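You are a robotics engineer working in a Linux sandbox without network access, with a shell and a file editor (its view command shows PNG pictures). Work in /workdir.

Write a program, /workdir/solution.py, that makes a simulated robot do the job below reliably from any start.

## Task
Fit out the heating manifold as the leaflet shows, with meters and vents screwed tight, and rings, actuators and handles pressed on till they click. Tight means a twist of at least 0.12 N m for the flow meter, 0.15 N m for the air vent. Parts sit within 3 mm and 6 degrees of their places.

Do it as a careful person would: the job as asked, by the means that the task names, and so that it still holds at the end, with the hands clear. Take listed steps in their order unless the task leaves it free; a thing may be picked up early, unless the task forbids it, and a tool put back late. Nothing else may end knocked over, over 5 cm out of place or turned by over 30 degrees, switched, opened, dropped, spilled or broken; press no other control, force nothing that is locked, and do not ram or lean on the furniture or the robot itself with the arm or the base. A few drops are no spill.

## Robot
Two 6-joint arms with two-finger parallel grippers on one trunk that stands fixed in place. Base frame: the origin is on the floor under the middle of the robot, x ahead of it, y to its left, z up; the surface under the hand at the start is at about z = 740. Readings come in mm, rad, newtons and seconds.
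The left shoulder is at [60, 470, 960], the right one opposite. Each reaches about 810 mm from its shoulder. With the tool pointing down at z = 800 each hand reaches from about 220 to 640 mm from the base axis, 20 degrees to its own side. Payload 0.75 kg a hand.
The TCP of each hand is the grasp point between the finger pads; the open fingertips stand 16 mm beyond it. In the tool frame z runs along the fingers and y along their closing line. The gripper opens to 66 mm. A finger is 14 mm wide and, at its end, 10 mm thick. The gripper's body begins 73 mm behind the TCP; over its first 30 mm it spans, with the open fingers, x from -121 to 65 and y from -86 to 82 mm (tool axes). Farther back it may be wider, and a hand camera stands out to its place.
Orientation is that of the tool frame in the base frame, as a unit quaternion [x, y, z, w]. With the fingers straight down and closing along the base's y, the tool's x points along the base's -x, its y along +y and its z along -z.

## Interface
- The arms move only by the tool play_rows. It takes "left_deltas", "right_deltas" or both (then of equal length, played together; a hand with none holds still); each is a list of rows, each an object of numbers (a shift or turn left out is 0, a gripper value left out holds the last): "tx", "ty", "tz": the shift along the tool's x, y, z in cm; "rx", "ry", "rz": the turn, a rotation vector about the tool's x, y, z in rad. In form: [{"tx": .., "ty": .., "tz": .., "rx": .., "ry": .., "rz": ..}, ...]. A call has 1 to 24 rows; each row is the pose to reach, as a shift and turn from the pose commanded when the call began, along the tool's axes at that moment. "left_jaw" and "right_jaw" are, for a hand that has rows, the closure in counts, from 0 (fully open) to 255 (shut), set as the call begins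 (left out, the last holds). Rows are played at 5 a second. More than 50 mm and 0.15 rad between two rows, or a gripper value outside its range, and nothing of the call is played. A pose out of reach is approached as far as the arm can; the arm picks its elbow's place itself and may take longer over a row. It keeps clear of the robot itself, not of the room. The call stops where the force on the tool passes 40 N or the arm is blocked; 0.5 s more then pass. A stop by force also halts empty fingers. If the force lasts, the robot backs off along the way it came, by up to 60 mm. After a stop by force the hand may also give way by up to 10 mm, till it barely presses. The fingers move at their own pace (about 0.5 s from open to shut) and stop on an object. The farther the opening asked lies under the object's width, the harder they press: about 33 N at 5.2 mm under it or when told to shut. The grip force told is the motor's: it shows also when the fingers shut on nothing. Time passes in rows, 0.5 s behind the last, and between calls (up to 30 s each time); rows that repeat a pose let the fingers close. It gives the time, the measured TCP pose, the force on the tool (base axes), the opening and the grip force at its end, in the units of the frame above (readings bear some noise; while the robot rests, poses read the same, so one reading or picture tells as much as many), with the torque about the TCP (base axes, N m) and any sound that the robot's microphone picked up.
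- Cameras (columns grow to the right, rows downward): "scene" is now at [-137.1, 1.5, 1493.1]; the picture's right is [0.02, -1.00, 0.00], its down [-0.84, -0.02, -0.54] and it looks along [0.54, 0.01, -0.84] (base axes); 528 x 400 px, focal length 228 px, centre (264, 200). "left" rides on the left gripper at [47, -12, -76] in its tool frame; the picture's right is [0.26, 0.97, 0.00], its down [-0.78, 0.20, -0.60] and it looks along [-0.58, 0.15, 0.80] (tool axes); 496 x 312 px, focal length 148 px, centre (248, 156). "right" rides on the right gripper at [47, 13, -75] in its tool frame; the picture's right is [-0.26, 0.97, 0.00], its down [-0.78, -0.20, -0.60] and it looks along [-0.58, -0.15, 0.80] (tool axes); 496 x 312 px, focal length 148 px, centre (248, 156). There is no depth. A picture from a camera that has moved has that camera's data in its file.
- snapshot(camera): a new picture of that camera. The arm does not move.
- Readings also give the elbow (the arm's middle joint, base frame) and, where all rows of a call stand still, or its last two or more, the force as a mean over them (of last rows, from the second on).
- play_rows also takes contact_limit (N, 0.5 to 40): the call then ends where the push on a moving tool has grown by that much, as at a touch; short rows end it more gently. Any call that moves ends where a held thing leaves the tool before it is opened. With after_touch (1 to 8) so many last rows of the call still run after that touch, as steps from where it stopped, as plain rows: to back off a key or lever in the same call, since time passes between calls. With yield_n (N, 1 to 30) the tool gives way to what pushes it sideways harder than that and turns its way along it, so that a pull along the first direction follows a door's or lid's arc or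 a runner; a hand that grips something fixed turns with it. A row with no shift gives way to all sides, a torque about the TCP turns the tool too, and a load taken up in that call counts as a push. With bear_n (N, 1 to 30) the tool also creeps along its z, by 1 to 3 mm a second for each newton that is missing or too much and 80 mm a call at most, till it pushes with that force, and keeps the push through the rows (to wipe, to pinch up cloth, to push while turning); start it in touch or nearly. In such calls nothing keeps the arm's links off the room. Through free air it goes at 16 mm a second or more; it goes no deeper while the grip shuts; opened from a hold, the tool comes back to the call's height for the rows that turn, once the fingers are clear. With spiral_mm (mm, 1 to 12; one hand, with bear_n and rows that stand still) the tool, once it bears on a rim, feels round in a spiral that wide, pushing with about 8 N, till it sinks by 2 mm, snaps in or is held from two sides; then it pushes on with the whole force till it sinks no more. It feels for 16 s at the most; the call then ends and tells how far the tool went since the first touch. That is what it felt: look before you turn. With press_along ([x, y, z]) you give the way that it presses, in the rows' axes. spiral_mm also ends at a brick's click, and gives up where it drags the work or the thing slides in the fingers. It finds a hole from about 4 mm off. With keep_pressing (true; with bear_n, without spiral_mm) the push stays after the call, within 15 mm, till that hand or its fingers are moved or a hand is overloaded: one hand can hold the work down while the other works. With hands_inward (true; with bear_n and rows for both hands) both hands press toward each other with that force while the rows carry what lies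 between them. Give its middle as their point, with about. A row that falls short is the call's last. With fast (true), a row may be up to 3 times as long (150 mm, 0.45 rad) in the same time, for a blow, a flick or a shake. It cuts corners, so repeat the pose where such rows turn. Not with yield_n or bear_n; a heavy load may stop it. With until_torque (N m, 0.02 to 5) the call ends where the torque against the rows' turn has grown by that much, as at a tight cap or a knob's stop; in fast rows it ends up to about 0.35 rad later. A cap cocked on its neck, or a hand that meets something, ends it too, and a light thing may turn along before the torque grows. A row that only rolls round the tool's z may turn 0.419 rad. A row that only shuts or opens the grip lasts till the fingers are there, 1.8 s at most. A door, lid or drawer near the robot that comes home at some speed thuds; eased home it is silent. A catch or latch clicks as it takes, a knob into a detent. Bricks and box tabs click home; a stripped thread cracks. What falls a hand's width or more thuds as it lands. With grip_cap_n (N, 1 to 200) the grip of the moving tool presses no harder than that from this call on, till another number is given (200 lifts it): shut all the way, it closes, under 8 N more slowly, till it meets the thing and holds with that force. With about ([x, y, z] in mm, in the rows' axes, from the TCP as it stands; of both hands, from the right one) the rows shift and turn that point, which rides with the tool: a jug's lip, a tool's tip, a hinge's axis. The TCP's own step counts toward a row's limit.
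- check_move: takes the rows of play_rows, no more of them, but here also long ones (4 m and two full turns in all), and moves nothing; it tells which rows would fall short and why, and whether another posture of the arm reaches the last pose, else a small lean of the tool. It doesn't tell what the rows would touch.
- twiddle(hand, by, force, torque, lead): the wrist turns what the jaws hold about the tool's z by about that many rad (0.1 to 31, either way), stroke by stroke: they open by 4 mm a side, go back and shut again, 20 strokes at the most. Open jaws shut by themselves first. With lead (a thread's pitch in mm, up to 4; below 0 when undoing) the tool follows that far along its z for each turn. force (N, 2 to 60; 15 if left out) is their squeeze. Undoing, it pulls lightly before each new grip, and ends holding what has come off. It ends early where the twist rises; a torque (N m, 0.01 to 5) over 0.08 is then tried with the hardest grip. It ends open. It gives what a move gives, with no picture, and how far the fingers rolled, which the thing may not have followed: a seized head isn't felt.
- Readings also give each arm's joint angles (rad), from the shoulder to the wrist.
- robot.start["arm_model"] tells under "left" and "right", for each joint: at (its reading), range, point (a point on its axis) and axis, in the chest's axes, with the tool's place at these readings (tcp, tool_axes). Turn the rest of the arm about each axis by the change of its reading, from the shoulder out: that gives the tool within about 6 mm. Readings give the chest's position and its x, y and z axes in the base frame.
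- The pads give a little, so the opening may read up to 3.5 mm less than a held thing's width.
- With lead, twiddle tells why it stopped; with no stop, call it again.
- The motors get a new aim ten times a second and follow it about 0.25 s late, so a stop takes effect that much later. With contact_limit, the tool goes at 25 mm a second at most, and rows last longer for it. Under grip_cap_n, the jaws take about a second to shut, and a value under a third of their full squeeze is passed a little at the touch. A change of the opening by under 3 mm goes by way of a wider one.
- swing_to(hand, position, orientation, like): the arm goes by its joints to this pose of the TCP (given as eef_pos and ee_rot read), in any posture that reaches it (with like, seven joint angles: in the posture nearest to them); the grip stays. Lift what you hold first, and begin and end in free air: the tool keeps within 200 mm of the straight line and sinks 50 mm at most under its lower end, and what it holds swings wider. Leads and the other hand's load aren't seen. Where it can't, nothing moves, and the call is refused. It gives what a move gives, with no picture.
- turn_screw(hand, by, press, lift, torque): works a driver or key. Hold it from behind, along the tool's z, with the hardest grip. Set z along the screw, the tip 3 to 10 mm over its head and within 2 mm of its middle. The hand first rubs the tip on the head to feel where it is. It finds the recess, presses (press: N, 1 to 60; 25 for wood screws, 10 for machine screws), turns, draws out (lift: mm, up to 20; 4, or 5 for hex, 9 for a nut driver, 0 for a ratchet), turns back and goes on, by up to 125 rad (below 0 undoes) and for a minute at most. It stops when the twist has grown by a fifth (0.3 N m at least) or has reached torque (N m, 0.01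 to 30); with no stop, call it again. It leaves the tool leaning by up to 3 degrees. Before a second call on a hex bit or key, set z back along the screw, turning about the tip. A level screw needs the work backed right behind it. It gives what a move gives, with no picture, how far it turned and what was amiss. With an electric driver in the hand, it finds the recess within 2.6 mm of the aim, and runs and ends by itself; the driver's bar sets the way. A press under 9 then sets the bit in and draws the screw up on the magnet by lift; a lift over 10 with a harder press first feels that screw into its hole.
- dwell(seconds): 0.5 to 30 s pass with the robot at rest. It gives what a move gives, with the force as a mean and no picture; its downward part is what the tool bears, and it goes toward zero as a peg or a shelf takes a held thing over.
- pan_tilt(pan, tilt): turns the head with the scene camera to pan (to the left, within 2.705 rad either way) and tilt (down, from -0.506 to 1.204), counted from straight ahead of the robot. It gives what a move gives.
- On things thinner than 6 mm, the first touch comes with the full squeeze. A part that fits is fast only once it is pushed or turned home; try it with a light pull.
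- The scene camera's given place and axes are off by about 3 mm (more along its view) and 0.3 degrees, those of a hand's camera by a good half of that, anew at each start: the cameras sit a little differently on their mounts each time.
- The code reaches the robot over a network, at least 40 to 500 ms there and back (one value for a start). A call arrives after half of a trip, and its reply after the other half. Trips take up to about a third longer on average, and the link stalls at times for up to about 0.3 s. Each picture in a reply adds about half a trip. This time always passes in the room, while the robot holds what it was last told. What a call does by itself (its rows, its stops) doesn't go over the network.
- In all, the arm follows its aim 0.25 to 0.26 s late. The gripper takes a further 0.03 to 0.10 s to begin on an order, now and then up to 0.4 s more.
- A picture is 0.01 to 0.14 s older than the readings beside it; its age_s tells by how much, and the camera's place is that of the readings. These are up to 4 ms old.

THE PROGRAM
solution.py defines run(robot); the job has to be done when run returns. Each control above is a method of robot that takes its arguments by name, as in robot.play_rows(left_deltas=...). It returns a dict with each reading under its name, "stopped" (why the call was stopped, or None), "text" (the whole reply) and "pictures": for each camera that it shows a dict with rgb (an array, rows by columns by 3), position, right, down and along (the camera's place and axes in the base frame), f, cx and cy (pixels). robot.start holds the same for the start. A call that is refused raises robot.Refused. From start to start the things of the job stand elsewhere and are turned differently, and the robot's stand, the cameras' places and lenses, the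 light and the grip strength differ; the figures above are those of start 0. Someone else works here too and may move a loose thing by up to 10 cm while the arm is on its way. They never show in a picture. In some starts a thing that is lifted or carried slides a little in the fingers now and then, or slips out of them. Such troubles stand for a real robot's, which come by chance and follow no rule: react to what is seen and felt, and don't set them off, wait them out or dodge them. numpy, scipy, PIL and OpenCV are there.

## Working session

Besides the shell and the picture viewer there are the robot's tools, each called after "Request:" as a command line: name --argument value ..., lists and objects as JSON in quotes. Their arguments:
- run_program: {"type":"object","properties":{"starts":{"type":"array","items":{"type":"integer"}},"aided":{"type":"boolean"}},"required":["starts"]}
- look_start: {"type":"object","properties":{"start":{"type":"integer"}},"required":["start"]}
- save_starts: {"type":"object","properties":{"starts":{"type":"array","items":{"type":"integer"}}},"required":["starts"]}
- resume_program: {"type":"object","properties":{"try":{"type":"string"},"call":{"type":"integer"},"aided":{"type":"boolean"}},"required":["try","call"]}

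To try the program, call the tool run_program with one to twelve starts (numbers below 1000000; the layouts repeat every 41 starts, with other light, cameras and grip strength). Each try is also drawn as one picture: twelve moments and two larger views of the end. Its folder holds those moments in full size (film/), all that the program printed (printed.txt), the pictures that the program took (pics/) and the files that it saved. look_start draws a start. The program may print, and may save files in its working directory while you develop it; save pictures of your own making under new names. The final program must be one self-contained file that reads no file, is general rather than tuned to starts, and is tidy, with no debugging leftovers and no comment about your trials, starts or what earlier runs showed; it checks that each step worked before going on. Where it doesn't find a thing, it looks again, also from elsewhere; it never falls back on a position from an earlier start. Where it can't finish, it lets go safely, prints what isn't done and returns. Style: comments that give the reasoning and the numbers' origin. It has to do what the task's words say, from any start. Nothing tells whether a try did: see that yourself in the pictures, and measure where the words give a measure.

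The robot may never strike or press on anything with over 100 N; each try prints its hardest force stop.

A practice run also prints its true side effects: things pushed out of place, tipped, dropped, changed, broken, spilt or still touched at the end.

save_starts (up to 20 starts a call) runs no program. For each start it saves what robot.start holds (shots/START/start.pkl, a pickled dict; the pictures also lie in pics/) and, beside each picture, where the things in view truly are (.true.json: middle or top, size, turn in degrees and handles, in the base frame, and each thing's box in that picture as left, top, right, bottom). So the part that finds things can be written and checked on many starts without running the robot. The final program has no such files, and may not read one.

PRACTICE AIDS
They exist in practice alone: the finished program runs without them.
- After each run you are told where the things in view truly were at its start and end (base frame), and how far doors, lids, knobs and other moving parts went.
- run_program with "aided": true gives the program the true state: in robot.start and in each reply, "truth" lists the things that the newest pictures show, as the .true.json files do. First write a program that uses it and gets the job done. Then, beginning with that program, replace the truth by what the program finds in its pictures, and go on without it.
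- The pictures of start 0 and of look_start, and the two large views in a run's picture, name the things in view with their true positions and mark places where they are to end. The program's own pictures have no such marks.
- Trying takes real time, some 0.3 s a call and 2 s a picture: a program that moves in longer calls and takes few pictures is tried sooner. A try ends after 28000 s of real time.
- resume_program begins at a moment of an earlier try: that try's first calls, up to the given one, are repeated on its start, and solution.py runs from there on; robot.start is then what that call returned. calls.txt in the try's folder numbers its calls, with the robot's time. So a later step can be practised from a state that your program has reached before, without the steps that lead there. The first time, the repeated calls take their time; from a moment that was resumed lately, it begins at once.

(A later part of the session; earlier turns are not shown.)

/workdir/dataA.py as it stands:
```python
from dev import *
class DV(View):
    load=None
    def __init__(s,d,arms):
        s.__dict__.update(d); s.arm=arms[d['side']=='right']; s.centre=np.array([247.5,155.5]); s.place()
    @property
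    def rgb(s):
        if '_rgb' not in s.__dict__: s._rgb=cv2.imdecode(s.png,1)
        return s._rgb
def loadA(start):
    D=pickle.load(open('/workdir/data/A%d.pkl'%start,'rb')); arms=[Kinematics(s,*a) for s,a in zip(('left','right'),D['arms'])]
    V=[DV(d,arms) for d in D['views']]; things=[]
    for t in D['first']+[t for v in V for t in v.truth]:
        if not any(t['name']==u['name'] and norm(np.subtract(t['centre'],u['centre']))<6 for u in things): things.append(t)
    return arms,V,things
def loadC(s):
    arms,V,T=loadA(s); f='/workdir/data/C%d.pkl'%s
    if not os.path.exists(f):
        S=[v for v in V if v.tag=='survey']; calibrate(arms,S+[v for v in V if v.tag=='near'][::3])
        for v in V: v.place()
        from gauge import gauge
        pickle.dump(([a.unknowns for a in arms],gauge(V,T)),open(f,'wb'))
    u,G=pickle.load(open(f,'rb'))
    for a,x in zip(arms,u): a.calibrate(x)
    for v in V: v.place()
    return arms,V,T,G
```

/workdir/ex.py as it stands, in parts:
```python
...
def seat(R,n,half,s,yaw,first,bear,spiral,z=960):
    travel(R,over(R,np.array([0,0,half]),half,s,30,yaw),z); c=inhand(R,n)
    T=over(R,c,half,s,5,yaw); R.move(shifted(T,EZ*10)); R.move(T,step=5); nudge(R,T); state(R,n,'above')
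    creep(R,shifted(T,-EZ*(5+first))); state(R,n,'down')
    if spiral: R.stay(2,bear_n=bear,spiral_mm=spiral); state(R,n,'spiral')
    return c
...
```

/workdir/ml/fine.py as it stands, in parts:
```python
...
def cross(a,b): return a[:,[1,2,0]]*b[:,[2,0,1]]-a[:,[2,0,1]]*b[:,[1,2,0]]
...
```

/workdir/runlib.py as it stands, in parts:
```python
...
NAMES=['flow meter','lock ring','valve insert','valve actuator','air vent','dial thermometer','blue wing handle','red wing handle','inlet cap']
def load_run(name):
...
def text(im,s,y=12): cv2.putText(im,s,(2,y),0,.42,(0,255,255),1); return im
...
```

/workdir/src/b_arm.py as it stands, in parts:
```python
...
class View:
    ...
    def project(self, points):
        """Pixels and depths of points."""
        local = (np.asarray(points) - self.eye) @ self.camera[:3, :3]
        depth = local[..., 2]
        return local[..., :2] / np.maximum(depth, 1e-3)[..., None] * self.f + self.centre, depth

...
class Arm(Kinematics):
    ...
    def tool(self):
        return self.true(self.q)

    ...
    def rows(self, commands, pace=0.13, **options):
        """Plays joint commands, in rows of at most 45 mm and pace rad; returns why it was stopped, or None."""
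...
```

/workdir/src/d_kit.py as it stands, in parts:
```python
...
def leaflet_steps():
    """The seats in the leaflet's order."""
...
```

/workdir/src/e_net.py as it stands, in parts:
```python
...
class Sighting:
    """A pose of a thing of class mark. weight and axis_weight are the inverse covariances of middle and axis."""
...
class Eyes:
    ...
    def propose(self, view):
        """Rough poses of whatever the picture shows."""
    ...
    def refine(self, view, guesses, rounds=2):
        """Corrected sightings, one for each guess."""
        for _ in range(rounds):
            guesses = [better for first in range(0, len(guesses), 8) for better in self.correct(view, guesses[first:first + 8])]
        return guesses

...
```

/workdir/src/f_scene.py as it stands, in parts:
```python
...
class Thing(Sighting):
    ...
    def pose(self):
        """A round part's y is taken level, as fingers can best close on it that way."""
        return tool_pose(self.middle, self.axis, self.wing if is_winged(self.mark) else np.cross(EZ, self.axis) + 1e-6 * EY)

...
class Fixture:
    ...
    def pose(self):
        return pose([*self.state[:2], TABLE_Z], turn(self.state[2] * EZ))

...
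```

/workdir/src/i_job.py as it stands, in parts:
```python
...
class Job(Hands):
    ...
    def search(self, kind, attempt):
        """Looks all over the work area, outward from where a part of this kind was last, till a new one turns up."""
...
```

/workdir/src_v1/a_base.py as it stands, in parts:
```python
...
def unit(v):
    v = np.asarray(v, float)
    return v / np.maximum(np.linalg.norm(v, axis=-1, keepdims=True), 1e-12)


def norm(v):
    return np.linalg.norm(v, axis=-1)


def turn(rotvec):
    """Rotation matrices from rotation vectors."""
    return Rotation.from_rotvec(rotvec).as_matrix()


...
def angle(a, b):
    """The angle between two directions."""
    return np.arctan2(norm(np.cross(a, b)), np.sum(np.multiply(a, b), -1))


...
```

```bash
cd /workdir; grep -l crack runs/027*/calls.log; cat vis.py | head -30; cat > t47.py <<'E'
"""crops of a point in given pictures with the finder's evidence: t47.py run x y z mark pics..."""
from runlib import *
E=Eyes(); ims=[]
for spec in sys.argv[1:]:
    name,c,mark,pics=spec.split(':'); arms,V=load_run(name); c=np.array(c.split(','),float); mark=int(mark)
    for p in pics.split(','):
        v=V[int(p)-1]; P=[s for s in E.propose(v) if norm(np.cross(s.middle-v.eye,unit(c-v.eye)))<22]; px,d=v.project(c); r=50*v.f/d
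        im=cv2.warpAffine(v.rgb,np.array([[80/r,0,80-px[0]*80/r],[0,80/r,80-px[1]*80/r]]),(160,160),flags=cv2.INTER_CUBIC)
        s=E.refine(v,[Sighting(mark,c)],3)[0]
        text(im,'%s p%s d%.0f a%.0f'%(name[-3:],p,norm(c-v.eye),angle(c-v.eye,-EZ)/DEG)); text(im,' '.join('%d:%.1f'%(s.mark,s.evidence) for s in P),140); text(im,'s%.2f t%.0f'%(s.seen,angle(s.axis,EZ)/DEG),155); ims.append(im)
ims+=[ims[0]*0]*(-len(ims)%8); cv2.imwrite('v/a.png',np.vstack([np.hstack(ims[i:i+8]) for i in range(0,len(ims),8)])[...,::-1])
E
grep "insert.*goes for\|goes for the valve" runs/027_start127/log.txt | tail -4; grep -B3 -A9 "blue bar at 0 doesn't" runs/027_start128/log.txt | head -16 | cut -c1-170; python t47.py 027_start126:273,131,755:2:97,99,129,130,140,168,179,217 027_start127:431,286,755:2:100,101,102,107,114,119,125,130
```

```text
from dev import *
from PIL import Image, ImageDraw
def virtual(v,c,half=45,size=300,up=EZ):
    """a picture resampled about point c, upright, half mm to each side"""
    d=c-v.eye; r=norm(d); z=d/r; x=np.cross(z,up); x=unit(x) if norm(x)>.05 else unit(np.cross(z,EX)); y=np.cross(z,x)
    w=PV(dict(camera=pose(v.eye,np.array([x,y,z]).T),f=size/2/half*r)); w.centre=np.array([size/2-.5]*2)
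    uv=np.moveaxis(np.indices((size,size)),0,-1)[...,::-1]
    px,dep=v.project(v.eye+w.rays(uv)*100)
    w.rgb=cv2.remap(v.rgb,px.astype('f'),None,cv2.INTER_CUBIC); return w
def grid(ims,cols,out):
    h,w=ims[0].shape[:2]; ims=list(ims)+[np.zeros_like(ims[0])]*(-len(ims)%cols)
    Image.fromarray(np.vstack([np.hstack(ims[i:i+cols]) for i in range(0,len(ims),cols)])).save(out)
def visible(v,pts,margin=8):
    px,d=v.project(pts); px=px.round().astype(int)
    if (d<20).any() or (px<margin).any() or (px[:,0]>495-margin).any() or (px[:,1]>311-margin).any(): return False
    m=getattr(v,'dark',None)
    if m is None:
        m=cv2.morphologyEx((v.rgb.max(2)<50).astype('u1'),cv2.MORPH_OPEN,np.ones((11,11))); m=v.dark=cv2.dilate(m,np.ones((15,15)))
    return not m[px[:,1],px[:,0]].any()
def best_views(V,pts,n,side=0.5):
    c=pts.mean(0); W=[v for v in V if visible(v,pts)]
    sc=[norm(v.eye-c)*(v.project(c)[1]/norm(v.eye-c))**1.5*(1+side*abs(unit(v.eye-c)[2])*2) for v in W]
    return [W[i] for i in np.argsort(sc)[:n]]
def plane(v,o,ex,ey,xr,yr,ppm,step=10,lines=True,gamma=1.0):
    """picture rectified on the plane o + a ex + b ey; b grows upward"""
    a=np.arange(xr[0],xr[1],1/ppm); b=np.arange(yr[1],yr[0],-1/ppm)
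    P=o+a[None,:,None]*ex+b[:,None,None]*ey
    im=cv2.remap(v.rgb,v.project(P)[0].astype('f'),None,cv2.INTER_CUBIC); im=(255*(im/255.)**gamma).astype('u1'); ov=im.copy()
    for k in range(-1000,1000,step):
        u=int(round((k-xr[0])*ppm)); w=int(round((yr[1]-k)*ppm))
[710 p123 t1168 c59] valve insert on the blue bar at -50: the right arm goes for the valve insert at [ 292. -130.  752.]
[721 p128 t1182 c60] valve insert on the blue bar at -50: the right arm goes for the valve insert at [ 291. -129.  752.]
[732 p133 t1195 c61] valve insert on the blue bar at -50: the right arm goes for the valve insert at [ 292. -129.  752.]
[748 p136 t1221 c63] valve insert on the blue bar at -50: the left arm goes for the valve insert at [364.  -6. 766.]
[639 p95 t1194 c61]    inspect seen 1.00 out 9.7 sd 1.7 off 35.0 tilt 41 [-1.5  1.8  7. ] 43
[642 p96 t1202 c61]    inspect seen 1.00 out -0.7 sd 1.6 off 23.6 tilt 37 [-1.9  1.7  7. ] 43
[645 p97 t1213 c62]    inspect seen 1.00 out 15.7 sd 1.5 off 9.2 tilt 53 [-1.6  1.7  7. ] 43
[645 p97 t1213 c62] the valve insert on the blue bar at 0 doesn't sit in its place
[647 p98 t1215 c63] valve insert on the blue bar at 0: the right arm goes for the valve insert at [ 395. -339.  840.]
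[650 p99 t1226 c64] the valve insert isn't where it was
[652 p100 t1228 c65] valve insert on the blue bar at 0: the left arm goes for the valve insert at [356. 330. 756.]
[669 p103 t1260 c66]    release w 21.7 slid [-0.8 -0.2] 0.7 true-est [ 2.5 -1.7 -0.3] tilt 1 0
[671 p103 t1264 c68] valve insert on the blue bar at 0: the left arm goes for the valve insert at [396. 330. 756.]
[684 p106 t1285 c68]    release w 21.8 slid [0.2 0. ] 0.1 true-est [ 1.8 -1.  -0.1] tilt 0 0
[686 p106 t1289 c70] valve insert on the blue bar at 0: the left arm goes for the valve insert at [360. 330. 756.]
[700 p109 t1313 c71]    release w 21.7 slid [-0.2  0.1] 1.0 true-est [ 2.  -1.1  0.7] tilt 1 0
[702 p109 t1317 c72] valve insert on the blue bar at 0: the left arm goes for the valve insert at [360. 330. 756.]
--
[1211 p224 t2219 c139]    inspect seen 1.00 out 6.2 sd 1.8 off 27.5 tilt 34 [-1.7 -3.4  7. ] 36
[1214 p225 t2227 c139]    inspect seen 1.00 out 6.5 sd 1.6 off 17.8 tilt 36 [-1.9 -3.2  7. ] 36
```

View /workdir/v/a.png

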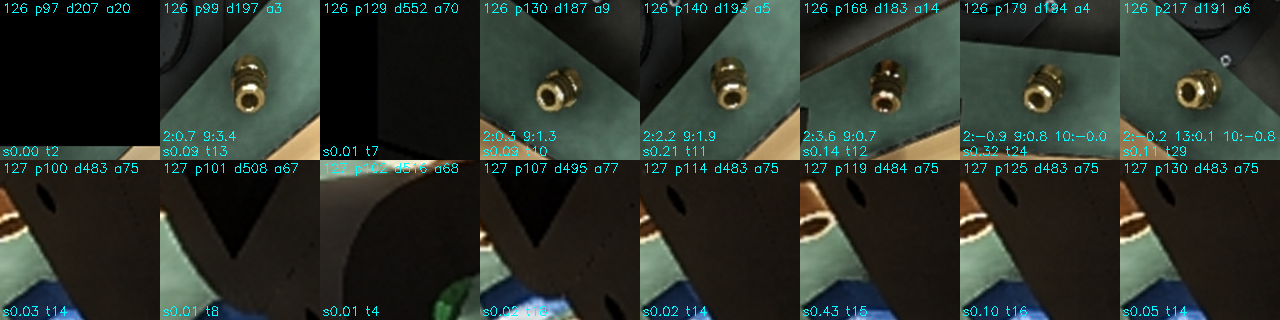

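```bash
cd /workdir; python - <<'E'
from runlib import *
arms,V=load_run('027_start126'); print([t for t in V[129].truth if 'insert' in t['name']])
E
grep -B12 -m1 "blue bar at 0 doesn't" runs/027_start128/log.txt | head -10| cut -c1-150;  grep -B26 -m1 "blue bar at 50 doesn't" runs/027_start130/log.txt | cut -c1-150; sed -n '/^\[652/,/^\[1078/p' runs/027_start128/log.txt | grep "goes for" | cut -c1-14,55-150 | head -30
```

```text
[{'name': 'valve insert', 'centre': [275.0, 134.0, 754.0], 'size': [23.0, 23.0, 31.0], 'yaw': -168.0, 'tilt': 147, 'foot_top_z': [732.0, 775.0]}]
[605 p89 t1130 c60]    release w 21.5 slid [-0.2  0.9] 1.9 true-est [ 2.4 -0.2  0.5] tilt 2 1
[607 p89 t1134 c61] valve insert on the blue bar at 0: the right arm goes for the valve insert at [348.  14. 770.]
[624 p92 t1168 c61]    aim marks 3 [ 447.85 -342.12  269.5 ] w 21.5 slid [-6.  8.] 4.4 true-est [ 8.5 -4.7  7.4] tilt 0 4
[626 p93 t1171 c61]    aim marks 3 [ 447.89 -342.04  269.57] w 21.5 slid [-5.   6.6] 6.5 true-est [ 7.5 -3.3  6.9] tilt 4 2
[630 p93 t1177 c61]    over left 18.5 F [-2. -1.  0.] w 21.5 slid [-5.   6.6] 6.5 true-est [ 7.1 -3.1  7.5] tilt 7 0
[631 p93 t1179 c61]    stage 7 left 6.0 F [0. 0. 6.] w 21.5 slid [-5.   6.6] 6.5 true-est [ 7.5 -3.1  7. ] tilt 6 0
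[632 p93 t1181 c61]    stage 0 left 5.3 F [-5. -1. 16.] w 21.5 slid [-5.   6.6] 6.5 true-est [ 7.2 -2.9  7.7] tilt 6 0
[632 p93 t1181 c61]    release w 21.5 slid [-5.   6.6] 6.5 true-est [ 7.2 -2.9  7.7] tilt 6 0
[637 p94 t1190 c61]    inspect seen 1.00 out 0.8 sd 1.6 off 17.3 tilt 42 [-2.1  1.8  7. ] 43
[639 p95 t1194 c61]    inspect seen 1.00 out 9.7 sd 1.7 off 35.0 tilt 41 [-1.5  1.8  7. ] 43
[505 p74 t1027 c49] lock ring on the red bar at -50: the right arm goes for the lock ring at [328.  22. 760.]
[522 p77 t1063 c50]    aim marks 6 [ 403.13 -344.53  268.82] w 28.2 slid [ 0.5 -0.7] 2.1 true-est [-2.5  1.2 -0.8] tilt 0 2
[524 p78 t1066 c50]    aim marks 6 [ 403.32 -344.44  268.79] w 28.2 slid [ 0.5 -0.7] 2.0 true-est [-2.3  1.6 -1. ] tilt 2 0
[526 p78 t1070 c50]    over left 55.5 F [-3. -1. -1.] w 28.2 slid [ 0.5 -0.7] 2.0 true-est [-2.5  1.1 -0.5] tilt 2 0
[527 p78 t1072 c50]    stage 44 left 43.7 F [0. 1. 1.] w 28.2 slid [ 0.5 -0.7] 2.0 true-est [-2.4  1.7 -0.7] tilt 2 0
[528 p78 t1074 c50]    stage 8 left 8.3 F [ 1.  1. -0.] w 28.2 slid [ 0.5 -0.7] 2.0 true-est [-2.6  1.2 -1.3] tilt 2 0
[529 p78 t1076 c50]    stage 0 left 0.6 F [ 1. -1.  3.] w 28.2 slid [ 0.5 -0.7] 2.0 true-est [-3.3  1.1 -0.6] tilt 2 0
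[529 p78 t1076 c50]    release w 28.2 slid [ 0.5 -0.7] 2.0 true-est [-3.3  1.1 -0.6] tilt 2 0
[531 p78 t1080 c50] DONE lock ring on the red bar at -50 [-3.4  0.5  0. ] 0
[531 p78 t1080 c51] valve insert on the blue bar at 50: the left arm goes for the valve insert at [419.  93. 769.]
[546 p81 t1110 c52] the place for the valve insert is taken
[551 p82 t1120 c52]    release w 21.8 slid [-0.3  1.2] 1.7 true-est [-0.9 -1.   0.2] tilt 2 0
[555 p83 t1126 c53] valve insert on the blue bar at 50: the right arm goes for the valve insert at [385.  27. 770.]
[573 p85 t1162 c54] the fingers met something on their way to the valve insert
[576 p86 t1166 c55] valve insert on the blue bar at 50: the right arm goes for the valve insert at [384.  26. 769.]
[590 p89 t1195 c56]    aim marks 2 [ 403.22 -344.18  268.83] w 21.6 slid [-0.6  0.2] 0.0 true-est [-4.5  0.9  0.6] tilt 1 1
[592 p90 t1198 c56]    aim marks 2 [ 403.22 -344.23  268.81] w 21.6 slid [-0.6  0.1] 0.1 true-est [-4.3  0.9  1.1] tilt 1 0
[598 p90 t1208 c56]    over left 17.2 F [ 1. -1.  2.] w 21.6 slid [-0.6  0.1] 0.1 true-est [-4.6  0.5  0.8] tilt 0 0
[599 p90 t1210 c56]    stage 7 left 10.2 F [ 1. -1. 12.] w 21.6 slid [-0.6  0.1] 0.1 true-est [-5.5  0.7  1.8] tilt 10 1
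[600 p90 t1212 c56]    stage 0 left 5.6 F [ 2. -4. 15.] w 21.6 slid [-0.6  0.1] 0.1 true-est [-6.3  1.5  3.4] tilt 24 1
[601 p90 t1229 c56]    spiral left 3.5 F [ 2. -5.  8.] w 21.6 slid [-0.6  0.1] 0.1 true-est [-5.8  1.1  3.5] tilt 24 1
[601 p90 t1229 c56]    release w 21.6 slid [-0.6  0.1] 0.1 true-est [-5.8  1.1  3.5] tilt 24 1
[606 p91 t1236 c56]    inspect seen 1.00 out 11.5 sd 1.5 off 3.5 tilt 15 [-0.1 -0.8  7. ] 20
[608 p92 t1241 c56]    inspect seen 1.00 out 6.0 sd 1.7 off 19.2 tilt 10 [-0.4 -0.7  7. ] 20
[611 p93 t1249 c56]    inspect seen 1.00 out 11.0 sd 1.4 off 9.5 tilt 16 [-0.3 -0.9  7. ] 20
[614 p94 t1260 c56]    inspect seen 1.00 out 1.0 sd 1.9 off 7.2 tilt 13 [-0.6 -0.7  7. ] 20
[614 p94 t1260 c56] the valve insert on the blue bar at 50 doesn't sit in its place
[652 p100 t122: the left arm goes for the valve insert at [356. 330. 756.]
[671 p103 t126: the left arm goes for the valve insert at [396. 330. 756.]
[686 p106 t128: the left arm goes for the valve insert at [360. 330. 756.]
[702 p109 t131: the left arm goes for the valve insert at [360. 330. 756.]
[717 p112 t134: the left arm goes for the valve insert at [396. 330. 756.]
[733 p115 t136: the left arm goes for the valve insert at [396. 330. 756.]
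[751 p118 t139: the left arm goes for the valve insert at [396. 330. 756.]
[769 p121 t142: the left arm goes for the valve insert at [396. 330. 756.]
[785 p124 t145: the left arm goes for the valve insert at [396. 330. 756.]
[801 p127 t148: the left arm goes for the valve insert at [396. 330. 756.]
[816 p130 t150: the left arm goes for the valve insert at [396. 330. 756.]
[832 p133 t153: the left arm goes for the valve insert at [396. 330. 756.]
[851 p136 t156: the left arm goes for the valve insert at [360. 330. 756.]
[867 p139 t159: the left arm goes for the valve insert at [360. 330. 756.]
[882 p142 t161: the left arm goes for the valve insert at [396. 330. 756.]
[897 p145 t164: the left arm goes for the valve insert at [396. 330. 756.]
[913 p148 t1670: the left arm goes for the valve insert at [396. 330. 756.]
[928 p151 t1690: the left arm goes for the valve insert at [396. 330. 756.]
[945 p154 t1720: the left arm goes for the valve insert at [360. 330. 756.]
[961 p157 t1750: the left arm goes for the valve insert at [360. 330. 756.]
[978 p160 t1780: the left arm goes for the valve insert at [360. 330. 756.]
[995 p163 t1800: the left arm goes for the valve insert at [360. 330. 756.]
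[1012 p166 t18 0: the left arm goes for the valve insert at [360. 330. 756.]
[1027 p169 t18 0: the left arm goes for the valve insert at [360. 330. 756.]
[1047 p172 t18 0: the left arm goes for the valve insert at [360. 330. 756.]
[1063 p175 t19 0: the left arm goes for the valve insert at [360. 330. 756.]
```

```bash
cd /workdir; cat > t48.py <<'E'
"""stages of fits: lag/force/tilt"""
import sys,glob,re,numpy as np
from collections import defaultdict
out=defaultdict(list)
for d in sorted(sum((glob.glob('/workdir/runs/%s*'%a) for a in sys.argv[1].split(',')),[])):
    cur=[];kind=None
    for l in list(open(d+'/log.txt'))+['']:
        if 'goes for' in l: kind=l.split('goes for the ')[1].split(' at')[0]
        m=re.search(r'\]    (over|stage \d+|spiral|push \d+) left (\S+) F \[(.*?)\].*?(?:tilt (\d+) (\d+))?$',l)
        if m:
            F=np.array(m[3].split(),float); f=F[1] if kind=='inlet cap' else F[2]
            if m[1]=='over': cur=[d[-3:]+'@'+l[1:].split()[0]]
            cur.append('%s%s/%d%s'%({'o':'','sp':'S','pu':'P'}.get(m[1][:2],''),m[2],f,'t'+m[4] if m[4] and abs(int(m[4])-90*(kind=='inlet cap'))>3 else ''))
        elif cur: out[kind].append(' '.join(cur)+(' STUCK' if 'stuck' in l else '')); cur=[]
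for k in sys.argv[2:]:
    print(k); L=out[[n for n in out if k in n][0]]
    for i in range(0,len(L),2): print('  ',' | '.join('%-62s'%x for x in L[i:i+2]))
E
python t48.py 027 meter insert actuator vent therm cap red
```

```text
meter
   126@91 18.9/0 7.4/1 4.1/0                                      | 126@183 19.0/-2 10.2/2 4.6/0                                  
   126@300 18.5/0 11.2/7 S4.0/5                                   | 127@100 17.8/1 7.6/2 5.3/0                                    
   127@174 20.1/1 13.3/10 S10.4/9 STUCK                           | 127@190 18.7/-2 10.5/3 6.6/1                                  
   127@327 19.3/-2 6.4/0 5.9/1                                    | 128@99 19.2/-2 8.4/1 5.3/0                                    
   128@188 17.8/-1 7.1/0 4.9/-1                                   | 128@314 20.5/-1 7.0/0 4.5/0                                   
   129@92 19.0/-1 7.2/1 4.0/1                                     | 129@162 18.8/-1 8.2/1 4.9/0                                   
   129@276 18.4/0 8.2/0 6.5/2                                     | 130@100 18.7/-1 7.2/3 7.1/7                                   
   130@193 19.2/-2 7.6/1 4.1/3                                    | 130@329 19.8/0t5 13.5/16 S12.6/10 STUCK                       
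   130@342 17.9/0t4 15.0/14t4 S4.6/0t7                            | 131@90 19.6/1 7.9/1 5.3/6                                     
   131@177 18.7/0 8.9/2 6.2/1                                     | 131@297 19.0/-2 7.5/1 3.9/1                                   
   132@97 19.6/-2 10.1/4 3.8/2                                    | 132@172 19.4/-1t10 7.5/2t10 4.4/0t10                          
   132@279 18.1/-3 7.6/0 3.9/2                                    | 133@120 19.0/-1 7.7/2 5.6/0                                   
   133@216 18.2/-1 8.5/1 5.5/0                                    | 133@411 18.1/-1 7.8/1 4.8/0                                   
insert
   126@589 17.8/-2 6.6/1 -0.1/2                                   | 126@644 18.7/-3 6.1/1 -0.1/1                                  
   127@550 19.4/-3 6.5/0 -0.5/6                                   | 127@649 19.5/0 7.1/1 -0.2/7                                   
   128@550 19.4/-2 11.3/12t7 S-2.2/5                              | 128@630 18.5/0t7 6.0/6t6 5.3/16t6                             
   128@1202 21.5/14t30 19.5/22t31 S0.9/5t28                       | 128@1258 19.1/-1 7.5/1 -0.3/1                                 
   129@579 19.0/-2 10.9/12t9 S1.8/2t10                            | 129@668 18.2/-2 7.3/1 0.3/1                                   
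   129@789 18.7/-1 7.2/1 -0.5/1                                   | 130@598 17.2/2 10.2/12t10 5.6/15t24 S3.5/8t24                 
   130@641 18.9/-1t12 7.6/5t12 4.6/14t22                          | 130@708 26.1/20t4 18.4/23t43 S19.7/6t71 STUCK                 
   130@741 24.3/16t15 8.6/16t42 0.4/14t41                         | 130@816 23.5/17t19 8.1/15t41 0.5/19t40                        
   131@597 18.1/1 11.7/9t4 S-0.6/3t8                              | 131@657 18.6/-1 7.2/1 -0.6/6                                  
   131@705 18.6/-1 8.0/1 0.2/0                                    | 132@522 18.4/-3 8.3/1 0.7/2                                   
   132@582 18.6/-1 8.1/1 0.7/0                                    | 132@636 17.9/-2 8.2/0 0.5/0                                   
   133@671 18.1/0 6.8/1 0.3/6                                     | 133@749 18.2/-1 6.3/0 -0.3/4                                  
   133@794 18.2/0 7.1/1 0.1/4                                    
actuator
   129@856 31.0/-1 18.7/0 0.8/1 0.1/4 P-1.1/13                    | 129@908 31.1/-1 18.3/1 2.7/1 0.2/5                            
   129@941 31.8/-2 16.9/1 7.2/8 S-1.3/2                           | 131@774 30.8/-2 17.0/0 1.8/1 0.7/5 P-0.2/14                   
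   131@828 30.0/-3 18.2/1 1.8/1 0.6/5 P-0.4/15                    | 131@876 32.1/-1t5 20.6/0t4 8.8/8t4 S-0.8/4                    
   132@687 30.2/0 18.4/1 2.8/2 0.3/2 P-0.8/17                     | 132@746 30.7/-1t161 22.2/4t161 21.1/21t162 S20.1/6t170 STUCK  
   132@756 30.7/1t169 20.8/1t169 14.8/14t161 S13.7/7t161 STUCK    | 132@846 31.7/-1 18.6/0 2.2/0 0.3/3 P-1.1/16                   
   133@827 31.0/-1 18.1/0 1.8/2 0.5/8                             | 133@902 30.5/0 17.9/1 3.0/1 0.6/7                             
   133@959 31.8/0 21.5/0 6.6/2 S0.2/0                            
vent
   129@990 17.7/-1 7.5/2 3.9/9                                    | 129@1083 18.5/-1 6.6/2 3.3/4                                  
   131@907 17.9/-1t90 6.6/1t90 3.5/2t90                           | 131@1045 18.3/0 12.5/12 S3.0/3                                
   133@986 17.1/-2 7.4/1 4.1/3                                    | 133@1057 19.1/-2 5.3/1 4.3/6                                  
therm
   129@1172 26.0/0 15.2/0 -0.4/2                                  | 129@1196 26.8/-1 19.1/0 S-0.7/7                               
   131@1140 26.5/0 19.2/6 S0.7/0                                  | 131@1190 27.1/-1 14.8/0 0.6/4                                 
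   133@1224 25.9/0 16.3/1 0.6/0                                   | 133@1289 24.9/-2t5 23.1/4t5 S1.9/2                            
cap
   129@1310 21.2/3 12.3/3 0.8/4 P-0.7/10                          | 129@1345 21.7/2t104 18.8/11t103 S9.0/2t110 STUCK              
   129@1382 20.7/0 14.8/10 S-0.6/2 P-0.7/13                       | 131@1483 19.6/4 17.1/6 S0.4/-1 P0.4/9                         
   131@1533 19.6/3 16.6/8 S15.3/8 STUCK                           | 131@1546 21.8/0 16.4/8 S14.4/13 STUCK                         
   133@1404 20.9/-2 16.4/8 S15.1/10 STUCK                         | 133@1416 21.7/3 12.1/5 3.7/12t100 S-6.7/2 P-7.0/7             
   133@1487 21.9/0 11.0/4 0.4/6 P-1.2/11                         
red
   129@1282 16.5/-1 9.8/2 S-1.4/2                                 | 131@1271 16.7/-1 5.6/2 2.7/2 S1.2/-1                          
   133@1374 14.2/0 9.8/7 S0.2/4                                  
```

```bash
cd /workdir; cat fixes.py gauge.py ml/show.py; sed -n 1,40p ml/render.py | cut -c1-420; tail -n 2 ml/f1.log; tail -n 2 ml/d1.log; df -h /workdir | tail -1
```

```text
"""axes of the tilted real parts, from the refiner over many views"""
import os; os.environ['OMP_NUM_THREADS']=os.environ['OPENBLAS_NUM_THREADS']='1'
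from dataA import *
from vis import *
from f_scene import *
NAMES=['flow meter','lock ring','valve insert','valve actuator','air vent','dial thermometer','blue wing handle','red wing handle','inlet cap']
def resolve(eyes,V,k,c,tilt,yaw):
    W=best_views(V,np.array([c+[8,8,0],c-[8,8,0]]),7,0); az=np.arange(0,360,45)*DEG; S=[]
    if k in(6,7): starts=[(turn(heading(np.array(yaw*DEG+np.pi/2*j))*tilt*DEG*sg)@EZ,turn(heading(np.array(yaw*DEG+np.pi/2*j))*tilt*DEG*sg)@heading(np.array(yaw*DEG))) for j in(0,1) for sg in(-1,1)]
    else: starts=[(heading(a)*np.sin(tilt*DEG)+EZ*np.cos(tilt*DEG),EY) for a in az]
    for v in W:
        r=eyes.refine(v,[Sighting(k,c,a,w) for a,w in starts],3); r=[s for s in r if s.seen>.5 and norm(np.cross(s.middle-c,unit(c-v.eye)))<5]
        if r: S.append(min(r,key=lambda s:s.blur))
    if not S: return None
    sc=Scene.__new__(Scene); t=Thing.__new__(Thing); t.mark=k; t.kind=KINDS[k]; t.sightings=S; t.wing=EY; t.fuse_axes()
    return t,S,W
if __name__=='__main__':
    eyes=Eyes(); ims=[]; out={}
    for s in range(100,126):
        arms,V,T,G=loadC(s); fx={}
        for t in T:
            if t['name'] in NAMES and 1<t['tilt']<179:
                k=NAMES.index(t['name']); c=apply(G,[t['centre']])[0]; r=resolve(eyes,V,k,c,t['tilt'],t['yaw'])
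                if r is None: print(s,t['name'],'none'); continue
                th,S,W=r; tilt=t['tilt'] if k!=1 else min(t['tilt'],180-t['tilt'])
                a=unit(th.axis*[1,1,0])*np.sin(tilt*DEG)+EZ*np.cos(tilt*DEG); w=th.wing if k in(6,7) else np.cross(EZ,a); P=tool_pose(c,a,w)
                errs=[min(angle(x.axis,a),angle(-x.axis,a) if k==1 else 9)/DEG for x in S]
                if t['tilt']>8: print(s,t['name'],t['tilt'],'got %.0f'%(angle(th.axis,EZ)/DEG),'errs',np.round(errs),'off',np.round([norm(np.cross(x.middle-c,unit(c-v.eye))) for x,v in zip(S,W)],1),flush=True)
                fx[tuple(t['centre'])]=(P,errs)
                if t['tilt']>8:
                    w=virtual(W[0],c,50,150,up=EX); im=w.rgb.copy()
                    for sol in apply(P,KINDS[k].solids): cv2.polylines(im,[cv2.convexHull(np.round(w.project(sol)[0]).astype('i'))],True,(255,0,255),1)
                    cv2.putText(im,'%d %d'%(s,t['tilt']),(2,12),0,.45,(0,255,255),1); ims.append(im)
        out[s]=fx
    pickle.dump(out,open('data/fixes.pkl','wb')); grid(ims,10,'v/odd.png')
from vis import *
def tri(eyes,rays):
    P=np.eye(3)-rays[:,:,None]*rays[:,None,:]; w=np.ones(len(eyes))
    for _ in range(8):
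        A=(P*w[:,None,None]).sum(0); p=np.linalg.solve(A,((P@eyes[...,None])*w[:,None,None]).sum(0))[:,0]
        e=norm((P@(p-eyes)[...,None])[...,0]); w=1/(1+(e/1.)**2)
    return p,e
def colour_centre(V,c,kind):
    E,R=[],[]
    for v in V:
        if norm(v.eye-c)>330 or not visible(v,c+np.array([[25,25,0],[-25,25,0],[25,-25,0],[-25,-25,0]])): continue
        w=virtual(v,c,32,96); r,g,b=np.moveaxis(w.rgb.astype('f')+1,2,0)
        m=((r>2.2*g)&(r>2.2*b)&(r>50)) if kind=='red' else ((r>2.6*b)&(g>2.2*b)&(g>.62*r)&(r>60))
        cs,_=cv2.findContours(m.astype('u1'),cv2.RETR_EXTERNAL,cv2.CHAIN_APPROX_NONE)
        if not cs: continue
        h=cv2.convexHull(max(cs,key=cv2.contourArea)); M=cv2.moments(h)
        if M['m00']<600: continue
        E.append(v.eye); R.append(w.rays(np.array([M['m10'],M['m01']])/M['m00']))
    if len(E)<3: return None
    p,e=tri(np.array(E),np.array(R)); return p,len(E),np.median(e)
def rigid(a,b):
    a0,b0=a.mean(0),b.mean(0); A,B=a-a0,b-b0; th=np.arctan2((A[:,0]*B[:,1]-A[:,1]*B[:,0]).sum(),(A[:,:2]*B[:,:2]).sum())
    R=turn([0,0,th]); t=b0-R@a0; t[2]=0; return pose(t,R)
def gauge(V,truth,verbose=False):
    a,b=[],[]
    for t in truth:
        k={'lock ring':'red','inlet cap':'yellow'}.get(t['name'])
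        if k:
            c=np.array(t['centre']); r=colour_centre(V,c,k)
            if r:
                if verbose: print(t['name'],c,r[0]-c,r[1:])
                if r[2]<1.2: a.append(c); b.append(r[0])
    a,b=np.array(a),np.array(b); G=rigid(a,b)
    if verbose: print(apply(G,a)-b)
    return G
if __name__=='__main__':
    D=pickle.load(open('runs/007_start0/views.pkl','rb')); V=[PV(d) for d in D]; seen={}
    for v in D:
        for t in v.get('truth') or []: seen[t['name'],tuple(t['centre'])]=t
    G=gauge(V,list(seen.values()),True); print(G, rotvec(G[:3,:3])/DEG, apply(G,[[452,-360,801]])); pickle.dump((G,list(seen.values())),open('G0.pkl','wb'))
from render import *
from vis import grid
def load(r):
    n,p,l=r['at']
    with open('/workdir/ml/set/%s.bin'%n,'rb') as f: f.seek(p); return cv2.imdecode(np.frombuffer(f.read(l),'u1'),1)
if __name__=='__main__':
    R=pickle.load(open('set/%s.pkl'%sys.argv[1],'rb')); ims=[]
    for i in map(int,sys.argv[2:]):
        r=R[i]; v=PV(dict(camera=r['camera'],f=r['f'])); im=cv2.resize(load(r),None,fx=1.6,fy=1.6,interpolation=cv2.INTER_CUBIC)
        for row in r['rows']:
            p=(v.project(row[1:4])[0]+.5)*1.6-.5; c=(0,255,0) if row[10]>.45 else (255,255,0) if row[10]>.12 else (255,0,255)
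            if np.abs(p).max()<2000: cv2.circle(im,tuple(p.round().astype(int).tolist()),2,c,-1)
        ims.append(im)
    grid(ims,2,'/workdir/v/a.png')
"""dev only: sphere-traced parts for training pictures"""
import sys; sys.path.insert(0,'/workdir')
from dataA import *
F32=np.float32
NAMES=['flow meter','lock ring','valve insert','valve actuator','air vent','dial thermometer','blue wing handle','red wing handle','inlet cap','port','well','stem','inlet','plug','sleeve','pack','corner']
K={n:i for i,n in enumerate(NAMES)}
LEN={0:72,1:13,2:31,3:52.5,4:67,5:34,6:21,7:21,8:20}
PROF={0:[(0,0),(8.6,0),(9.5,1),(9.5,13.5),(11.5,13.5),(11.5,21),(9.75,21),(9.75,36),(7,36),(7,69.5),(5,72),(0,72)],
1:[(10.3,0),(13.5,0),(14.5,1),(14.5,12),(13.5,13),(10.3,13)],
2:[(0,0),(8.6,0),(9.3,.8),(9.3,13.5),(11.4,13.5),(11.4,22.3),(10.7,23),(5,23),(5,26),(1.5,26),(1.5,31),(0,31)],
3:[(15,0),(19.2,0),(19.2,10),(19.5,10),(19.5,46),(19,48.5),(17,50),(8,51),(8,52.5),(0,52.5),(0,30),(12,30),(12,10),(15,10)],
4:[(4,0),(7.2,0),(7.75,.8),(7.75,12.5),(9.5,12.5),(9.5,19),(11,19),(14.75,23),(14.75,52.5),(15.5,52.5),(15.5,58),(14.5,59),(4.25,60),(4.25,66.3),(3.6,67),(0,67),(0,6),(4,6)],
5:[(0,0),(3.3,0),(4.25,1.2),(4.25,21),(6,21),(6,22),(19,22),(19,33.3),(18.3,34),(0,34)],
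8:[(17,0),(19,0),(19,18.8),(17.8,20),(0,20),(0,17),(17,17)],
'sl':[(10.5,0),(13.5,0),(13.5,16),(10.5,16)],'sm':[(9,0),(12,0),(12,16),(9,16)],'ss':[(5.5,0),(8.5,0),(8.5,23),(5.5,23)],
'vp':[(0,0),(13,0),(13,18),(16.5,18),(16.5,24),(14.5,24),(14.5,34),(10,34),(10,20),(0,20)],'mp':[(0,0),(13.5,0),(13.5,34),(10,34),(10,20),(0,20)],
'ap':[(0,0),(12,0),(12,34),(8,34),(8,20),(0,20)],'we':[(0,0),(9,0),(9,42),(5,42),(5,20),(0,20)],'st':[(0,0),(9,0),(9,32),(4,32),(4,41),(0,41)],
'bar':[(0,0),(16.5,0),(16.5,17),(21,17),(20,24),(20,70),(19.5,70),(19.5,324),(0,324)]}
HEX={0:(13.5,21),4:(12.5,19)}
PP=8.; _S={}
def table(k):
    if k not in _S:
        p=np.array(PROF[k],float); L=p[:,1].max(); R=p[:,0].max(); pp=PP if L<100 else 2.; z,r=np.indices((int((L+16)*pp),int((R+8)*pp)))/pp; z=z-8; d=np.full(z.shape,99.); ins=np.zeros(z.shape,bool)
        for a,b in zip(p,np.roll(p,-1,0)):
            e=b-a
            if e[1]: ins^=((a[1]>z+1e-4)!=(b[1]>z+1e-4))&(r+1e-4<a[0]+(z-a[1])*e[0]/e[1])
            if a[0] or b[0]: t=np.clip(((r-a[0])*e[0]+(z-a[1])*e[1])/(e@e),0,1); d=np.minimum(d,np.hypot(r-a[0]-t*e[0],z-a[1]-t*e[1]))
        _S[k]=(cv2.GaussianBlur(np.where(ins,-d,d).astype(F32),(0,0),1.5)-F32(.1),L,R+(2 if k in HEX else 0),pp)
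    return _S[k]
def rbox(x,y,z,h,r):
    a,b,c=np.abs(x)-(h[0]-r),np.abs(y)-(h[1]-r),np.abs(z)-(h[2]-r)
    return np.sqrt(np.maximum(a,0)**2+np.maximum(b,0)**2+np.maximum(c,0)**2)+np.minimum(np.maximum(a,np.maximum(b,c)),0)-r
def size(k): return (21,27) if k in (6,7) else table(k)[1:3]
def sdf(k,x,y,z):
    """z from the foot"""
    if k in (6,7):
        d=np.minimum(rbox(x,y,z-8.5,(7.5,6.5,8.5),1.),rbox(np.abs(x)-16.5,y,z-14,(9.5,4,7),2.2))
        return np.maximum(d,-rbox(x,y,z,(4.6,3.2,9),.3))
    d,L,R,pp=table(k); r=np.sqrt(x*x+y*y)
    if k in HEX:
29000 4859 fn 0.008 fp 0.011 |R 0.78 1.1% 1.8 0.7 |S 0.56 1.2% 2.1 1.4 |H 0.44 1.0% 1.8 0.8 |M 0.90 1.6%  VAL |R 0.86 1.3% 1.8 0.8 |S 0.57 1.4% 2.3 1.6 |H 0.48 1.1% 2.1 0.9 |M 0.87 2.1%
30000 5026 fn 0.008 fp 0.015 |R 0.79 1.1% 1.8 0.7 |S 0.55 1.2% 2.0 1.3 |H 0.43 0.9% 1.7 0.8 |M 0.92 1.5%  VAL |R 0.86 1.2% 1.7 0.8 |S 0.55 1.3% 2.2 1.7 |H 0.48 1.2% 2.0 0.9 |M 0.89 2.1%
29000 2891 heat 0.934 fp 1.133 |R 3.5% 2.08 7.1 11.0 |S 4.9% 2.36 8.7 27.7 |M 7.2% 2.97 11.2 0.0  VAL heat 0.660 fp 0.814 |R 1.9% 1.85 6.6 9.4 |S 5.1% 2.28 7.4 29.9 |M 3.9% 2.47 12.1 0.0
30000 2968 heat 0.898 fp 1.083 |R 3.3% 2.06 6.9 11.0 |S 4.9% 2.28 8.4 26.8 |M 7.5% 2.82 11.1 0.0  VAL heat 0.646 fp 0.832 |R 1.4% 1.85 6.5 9.3 |S 4.9% 2.24 7.2 29.8 |M 3.9% 2.44 11.8 0.0
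/dev/vda        252G  6.7G   75G   9% /
```

```bash
cd /workdir; cat > t49.py <<'E'
"""where the misalignment at a fit comes from"""
from runlib import *
from gauge import rigid
np.set_printoptions(precision=1)
SE=leaflet_steps(); A=[]
for name in sorted(os.listdir('runs')):
    if not name.startswith(sys.argv[1]): continue
    arms,V=load_run(name); rows=[]
    for i,v in enumerate(V[:-2]):
        if not v.held or v.manifold is None or not v.truth: continue
        k,gr,_=v.held; n=V[i+1]; M=pose([*n.manifold[:2],740],turn(n.manifold[2]*EZ)); seat=SE[sum(f>0 for f in v.filled)]
        if seat.kind.index!=k or V[i+1].held and V[i+1].call-v.call<4: continue
        S=(M@seat.local)[:3,3]; P=v.tool@v.held[2]
        if norm((P[:3,3]-S)[:2])>(40 if k==8 else 8): continue
        near=lambda w,c:min([t for t in w.truth or [] if t['name']==NAMES[k]],key=lambda t:norm(t['centre']-c),default=None)
        t=near(v,P[:3,3]); f=[near(w,S) for w in V[i+1:i+4]]; f=[x for x in f if x and norm((x['centre']-S)[:2])<16 and abs(x['centre'][2]-S[2])<6 and abs(x['tilt']-90*(k==8))<3]
        if not t or not f: continue
        ds=f[0]['centre']-S; ds[2]=0; R=v.tool[:3,:3]; e1=(t['centre']-P[:3,3]-ds); e0=t['centre']-(v.tool@gr)[:3,3]-ds
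        A.append([k,*(e1@R),*(e0@R),*e1,*ds[:2]]); rows.append('%d:%s%s'%(k,(e1@R).round(1),'' if norm(e1-e0)<1.5 else 'g%s'%(e0@R).round(1)))
    X=np.array(A[-len(rows):]); print(name[-3:],'seat gauge',X[:,10:].mean(0),X[:,10:].std(0),'hand err (tool) mean',np.median(X[:,1:4],0),'sd',1.48*np.median(np.abs(X[:,1:4]-np.median(X[:,1:4],0)),0),'base',np.median(X[:,7:10],0)); print('    ',' '.join(rows)[:520])
A=np.array(A); print('abs pose',np.median(np.abs(A[:,1:4]),0),'gripped',np.median(np.abs(A[:,4:7]),0))
E
python t49.py 027
```

```text
126 seat gauge [3.  4.1] [0.8 0.6] hand err (tool) mean [-0.  -0.4  0.2] sd [1.1 0.3 0.4] base [ 0.1 -0.  -0.2]
     0:[ 0.  -0.2  0.1] 0:[ 1.  -0.5 -2.4] 0:[-1.2  0.2 -0.1] 1:[-0.4  0.1  0.2] 1:[-0.  -0.6  0.6] 1:[-0.8 -1.1  0.6] 2:[ 1.2 -0.4  0.2] 2:[ 0.7 -0.5 -0. ]
127 seat gauge [11.9  5.9] [0.6 0.4] hand err (tool) mean [ 0.  -0.3  0.4] sd [0.6 0.5 0.4] base [ 0.1  0.4 -0.4]
     0:[-0.3  0.4  0.2] 0:[ 0.1 -0.4  0.6] 0:[ 1.1  0.1 -1.9]g[-1.3  0.1 -2.6] 0:[ 0.1 -0.7  0.2] 1:[-0.3  0.3  1. ] 1:[-1.  -0.3  1.5] 1:[-1.  -0.6  1.3] 2:[ 2.1 -0.1  0.4] 2:[ 0.  -0.7  0.2]
128 seat gauge [ 3.8 -0.9] [0.3 0.2] hand err (tool) mean [ 0.4  1.2 -1. ] sd [0.5 0.2 1. ] base [-1.2  0.2  0.9]
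     0:[ 1.   1.2 -1.8] 0:[ 0.2  0.9 -1.6] 0:[ 0.5  0.8 -1.6] 1:[-0.1  1.3 -0.2] 1:[0.2 1.2 0.4] 1:[0.3 1.4 0.2] 2:[ 2.7  1.2 -0.9] 2:[ 1.5  1.  -1.2]
129 seat gauge [-2.6  8.9] [1.2 1.1] hand err (tool) mean [ 0.1 -0.  -0.4] sd [0.6 0.7 0.5] base [-0.2 -0.1  0.5]
     0:[-0.6  0.1 -1. ] 0:[-0.5 -0.6 -0.3] 0:[-0.1 -0.1 -1. ] 1:[-0.3 -0.   0.1] 1:[-0.1 -0.   0.4] 1:[ 0.1  0.6 -0.1] 2:[ 2.1  1.1 -0.8] 2:[ 0.7 -0.2 -0.4] 2:[ 1.4  0.6 -1.3] 3:[ 0.4 -0.2 -0.6] 3:[ 0.1 -0.2 -0.4] 3:[-0.8 -0.7 -0.5] 4:[ 0.2 -0.4  0.1] 4:[ 0.6  0.6 -0.7] 5:[ 0.7  0.2 -0.8] 5:[ 0.1 -1.  -0.3] 8:[-0.1 -1.2 -0.8] 8:[-0.4  0.9  0.4]
130 seat gauge [-3.4  0. ] [0.2 0.3] hand err (tool) mean [-1.3  0.1  1.2] sd [0.8 0.8 2.6] base [ 0.6  0.9 -1.1]
     0:[-1.6  0.2  5.9]g[ 4.8  0.2 14.6] 0:[-1.   0.1 -0.6] 0:[-4.3 -0.8 12.3]g[-0.5 -0.8 20.4] 0:[-2.5  0.4  3.6]g[ 0.2  0.4 19.3] 1:[-0.5  0.7  1.2] 1:[-0.7 -0.6  1.1] 1:[-1.3 -0.5  1. ]
131 seat gauge [1.4 0.7] [0.6 0.6] hand err (tool) mean [-0.4 -0.3 -0.3] sd [1.1 0.4 1.2] base [0.3 0.2 0.3]
     0:[-1.3 -0.4  0.5] 0:[ 0.6 -0.7 -0.8] 0:[ 0.1 -1.  -1.2] 1:[-0.8  0.3  1.8] 1:[-1.2 -0.1  0.6] 1:[-1.1 -0.3  1.2] 2:[ 2.6  0.3 -0.7] 2:[-0.4 -1.2 -0. ] 2:[-0.4 -0.4 -0.3] 3:[ 1.2 -0.4 -0.9] 3:[ 0.8 -0.4 -0.6] 3:[-0.5 -0.3 -1.5] 4:[-245.1  448.1  369. ] 4:[ 0.4 -0.1 -0.4] 5:[-0.4 -0.6  1. ] 5:[-1.5 -0.3  1. ] 6:[ 0.3 -1.  -0.4] 7:[ 0.4 -0.3  2.1] 8:[-0.2 -0.2 -0.4]
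132 seat gauge [4.8 3.8] [0.6 0.6] hand err (tool) mean [ 0.4  0.5 -0.6] sd [0.5 0.5 0.7] base [-0.7  0.1  0.4]
     0:[-1.  1. -0.] 0:[ 1.6  2.4 -3.9]g[ 0.3  2.4 -0.1] 0:[ 0.4  0.4 -0.6] 1:[0.2 0.5 0.1] 1:[-0.5  0.4  0. ] 1:[0.1 0.2 0.3] 2:[ 2.1 -0.3 -0.6] 2:[ 0.6  1.1 -0.4] 2:[ 0.4  0.1 -0.8] 3:[ 1.   0.5 -0.6] 3:[ 0.   0.8 -1.1]
133 seat gauge [-2.4 -3.1] [2.6 1.4] hand err (tool) mean [ 0.1 -0.1  0.4] sd [1.  0.7 0.8] base [-0.2  0.  -1. ]
     0:[ 0.1  0.8 -0.1] 0:[ 0.9 -0.1  0.1] 0:[ 1.4  0.4 -0.3] 1:[-0.9 -0.   1.6] 1:[-0.5  0.1  1.3] 1:[-0.9 -0.7  3.2] 2:[ 0.1 -0.6  1. ] 2:[ 0.7 -0.1  0.4] 2:[0.4 0.3 0.3] 3:[0.4 0.5 1. ] 3:[-2.  -0.5  0.5] 3:[ 1.2 -0.7 -0.8] 4:[0.3 0.1 0.7] 4:[ 0.1 -0.4  1.4] 5:[ 1.2 -0.7 -0.1] 5:[ 0.8 -0.5  0.4] 6:[ 0.3 -0.4  1.1] 7:[ 0.1 -1.1  1.9] 8:[-2.   7.6 -3.8] 8:[-2.9  7.5 -3.8]g[-3.6  7.5 -5.8] 8:[-1.3  0.3 -0.1]
abs pose [0.6 0.5 0.6] gripped [0.7 0.5 0.6]
```

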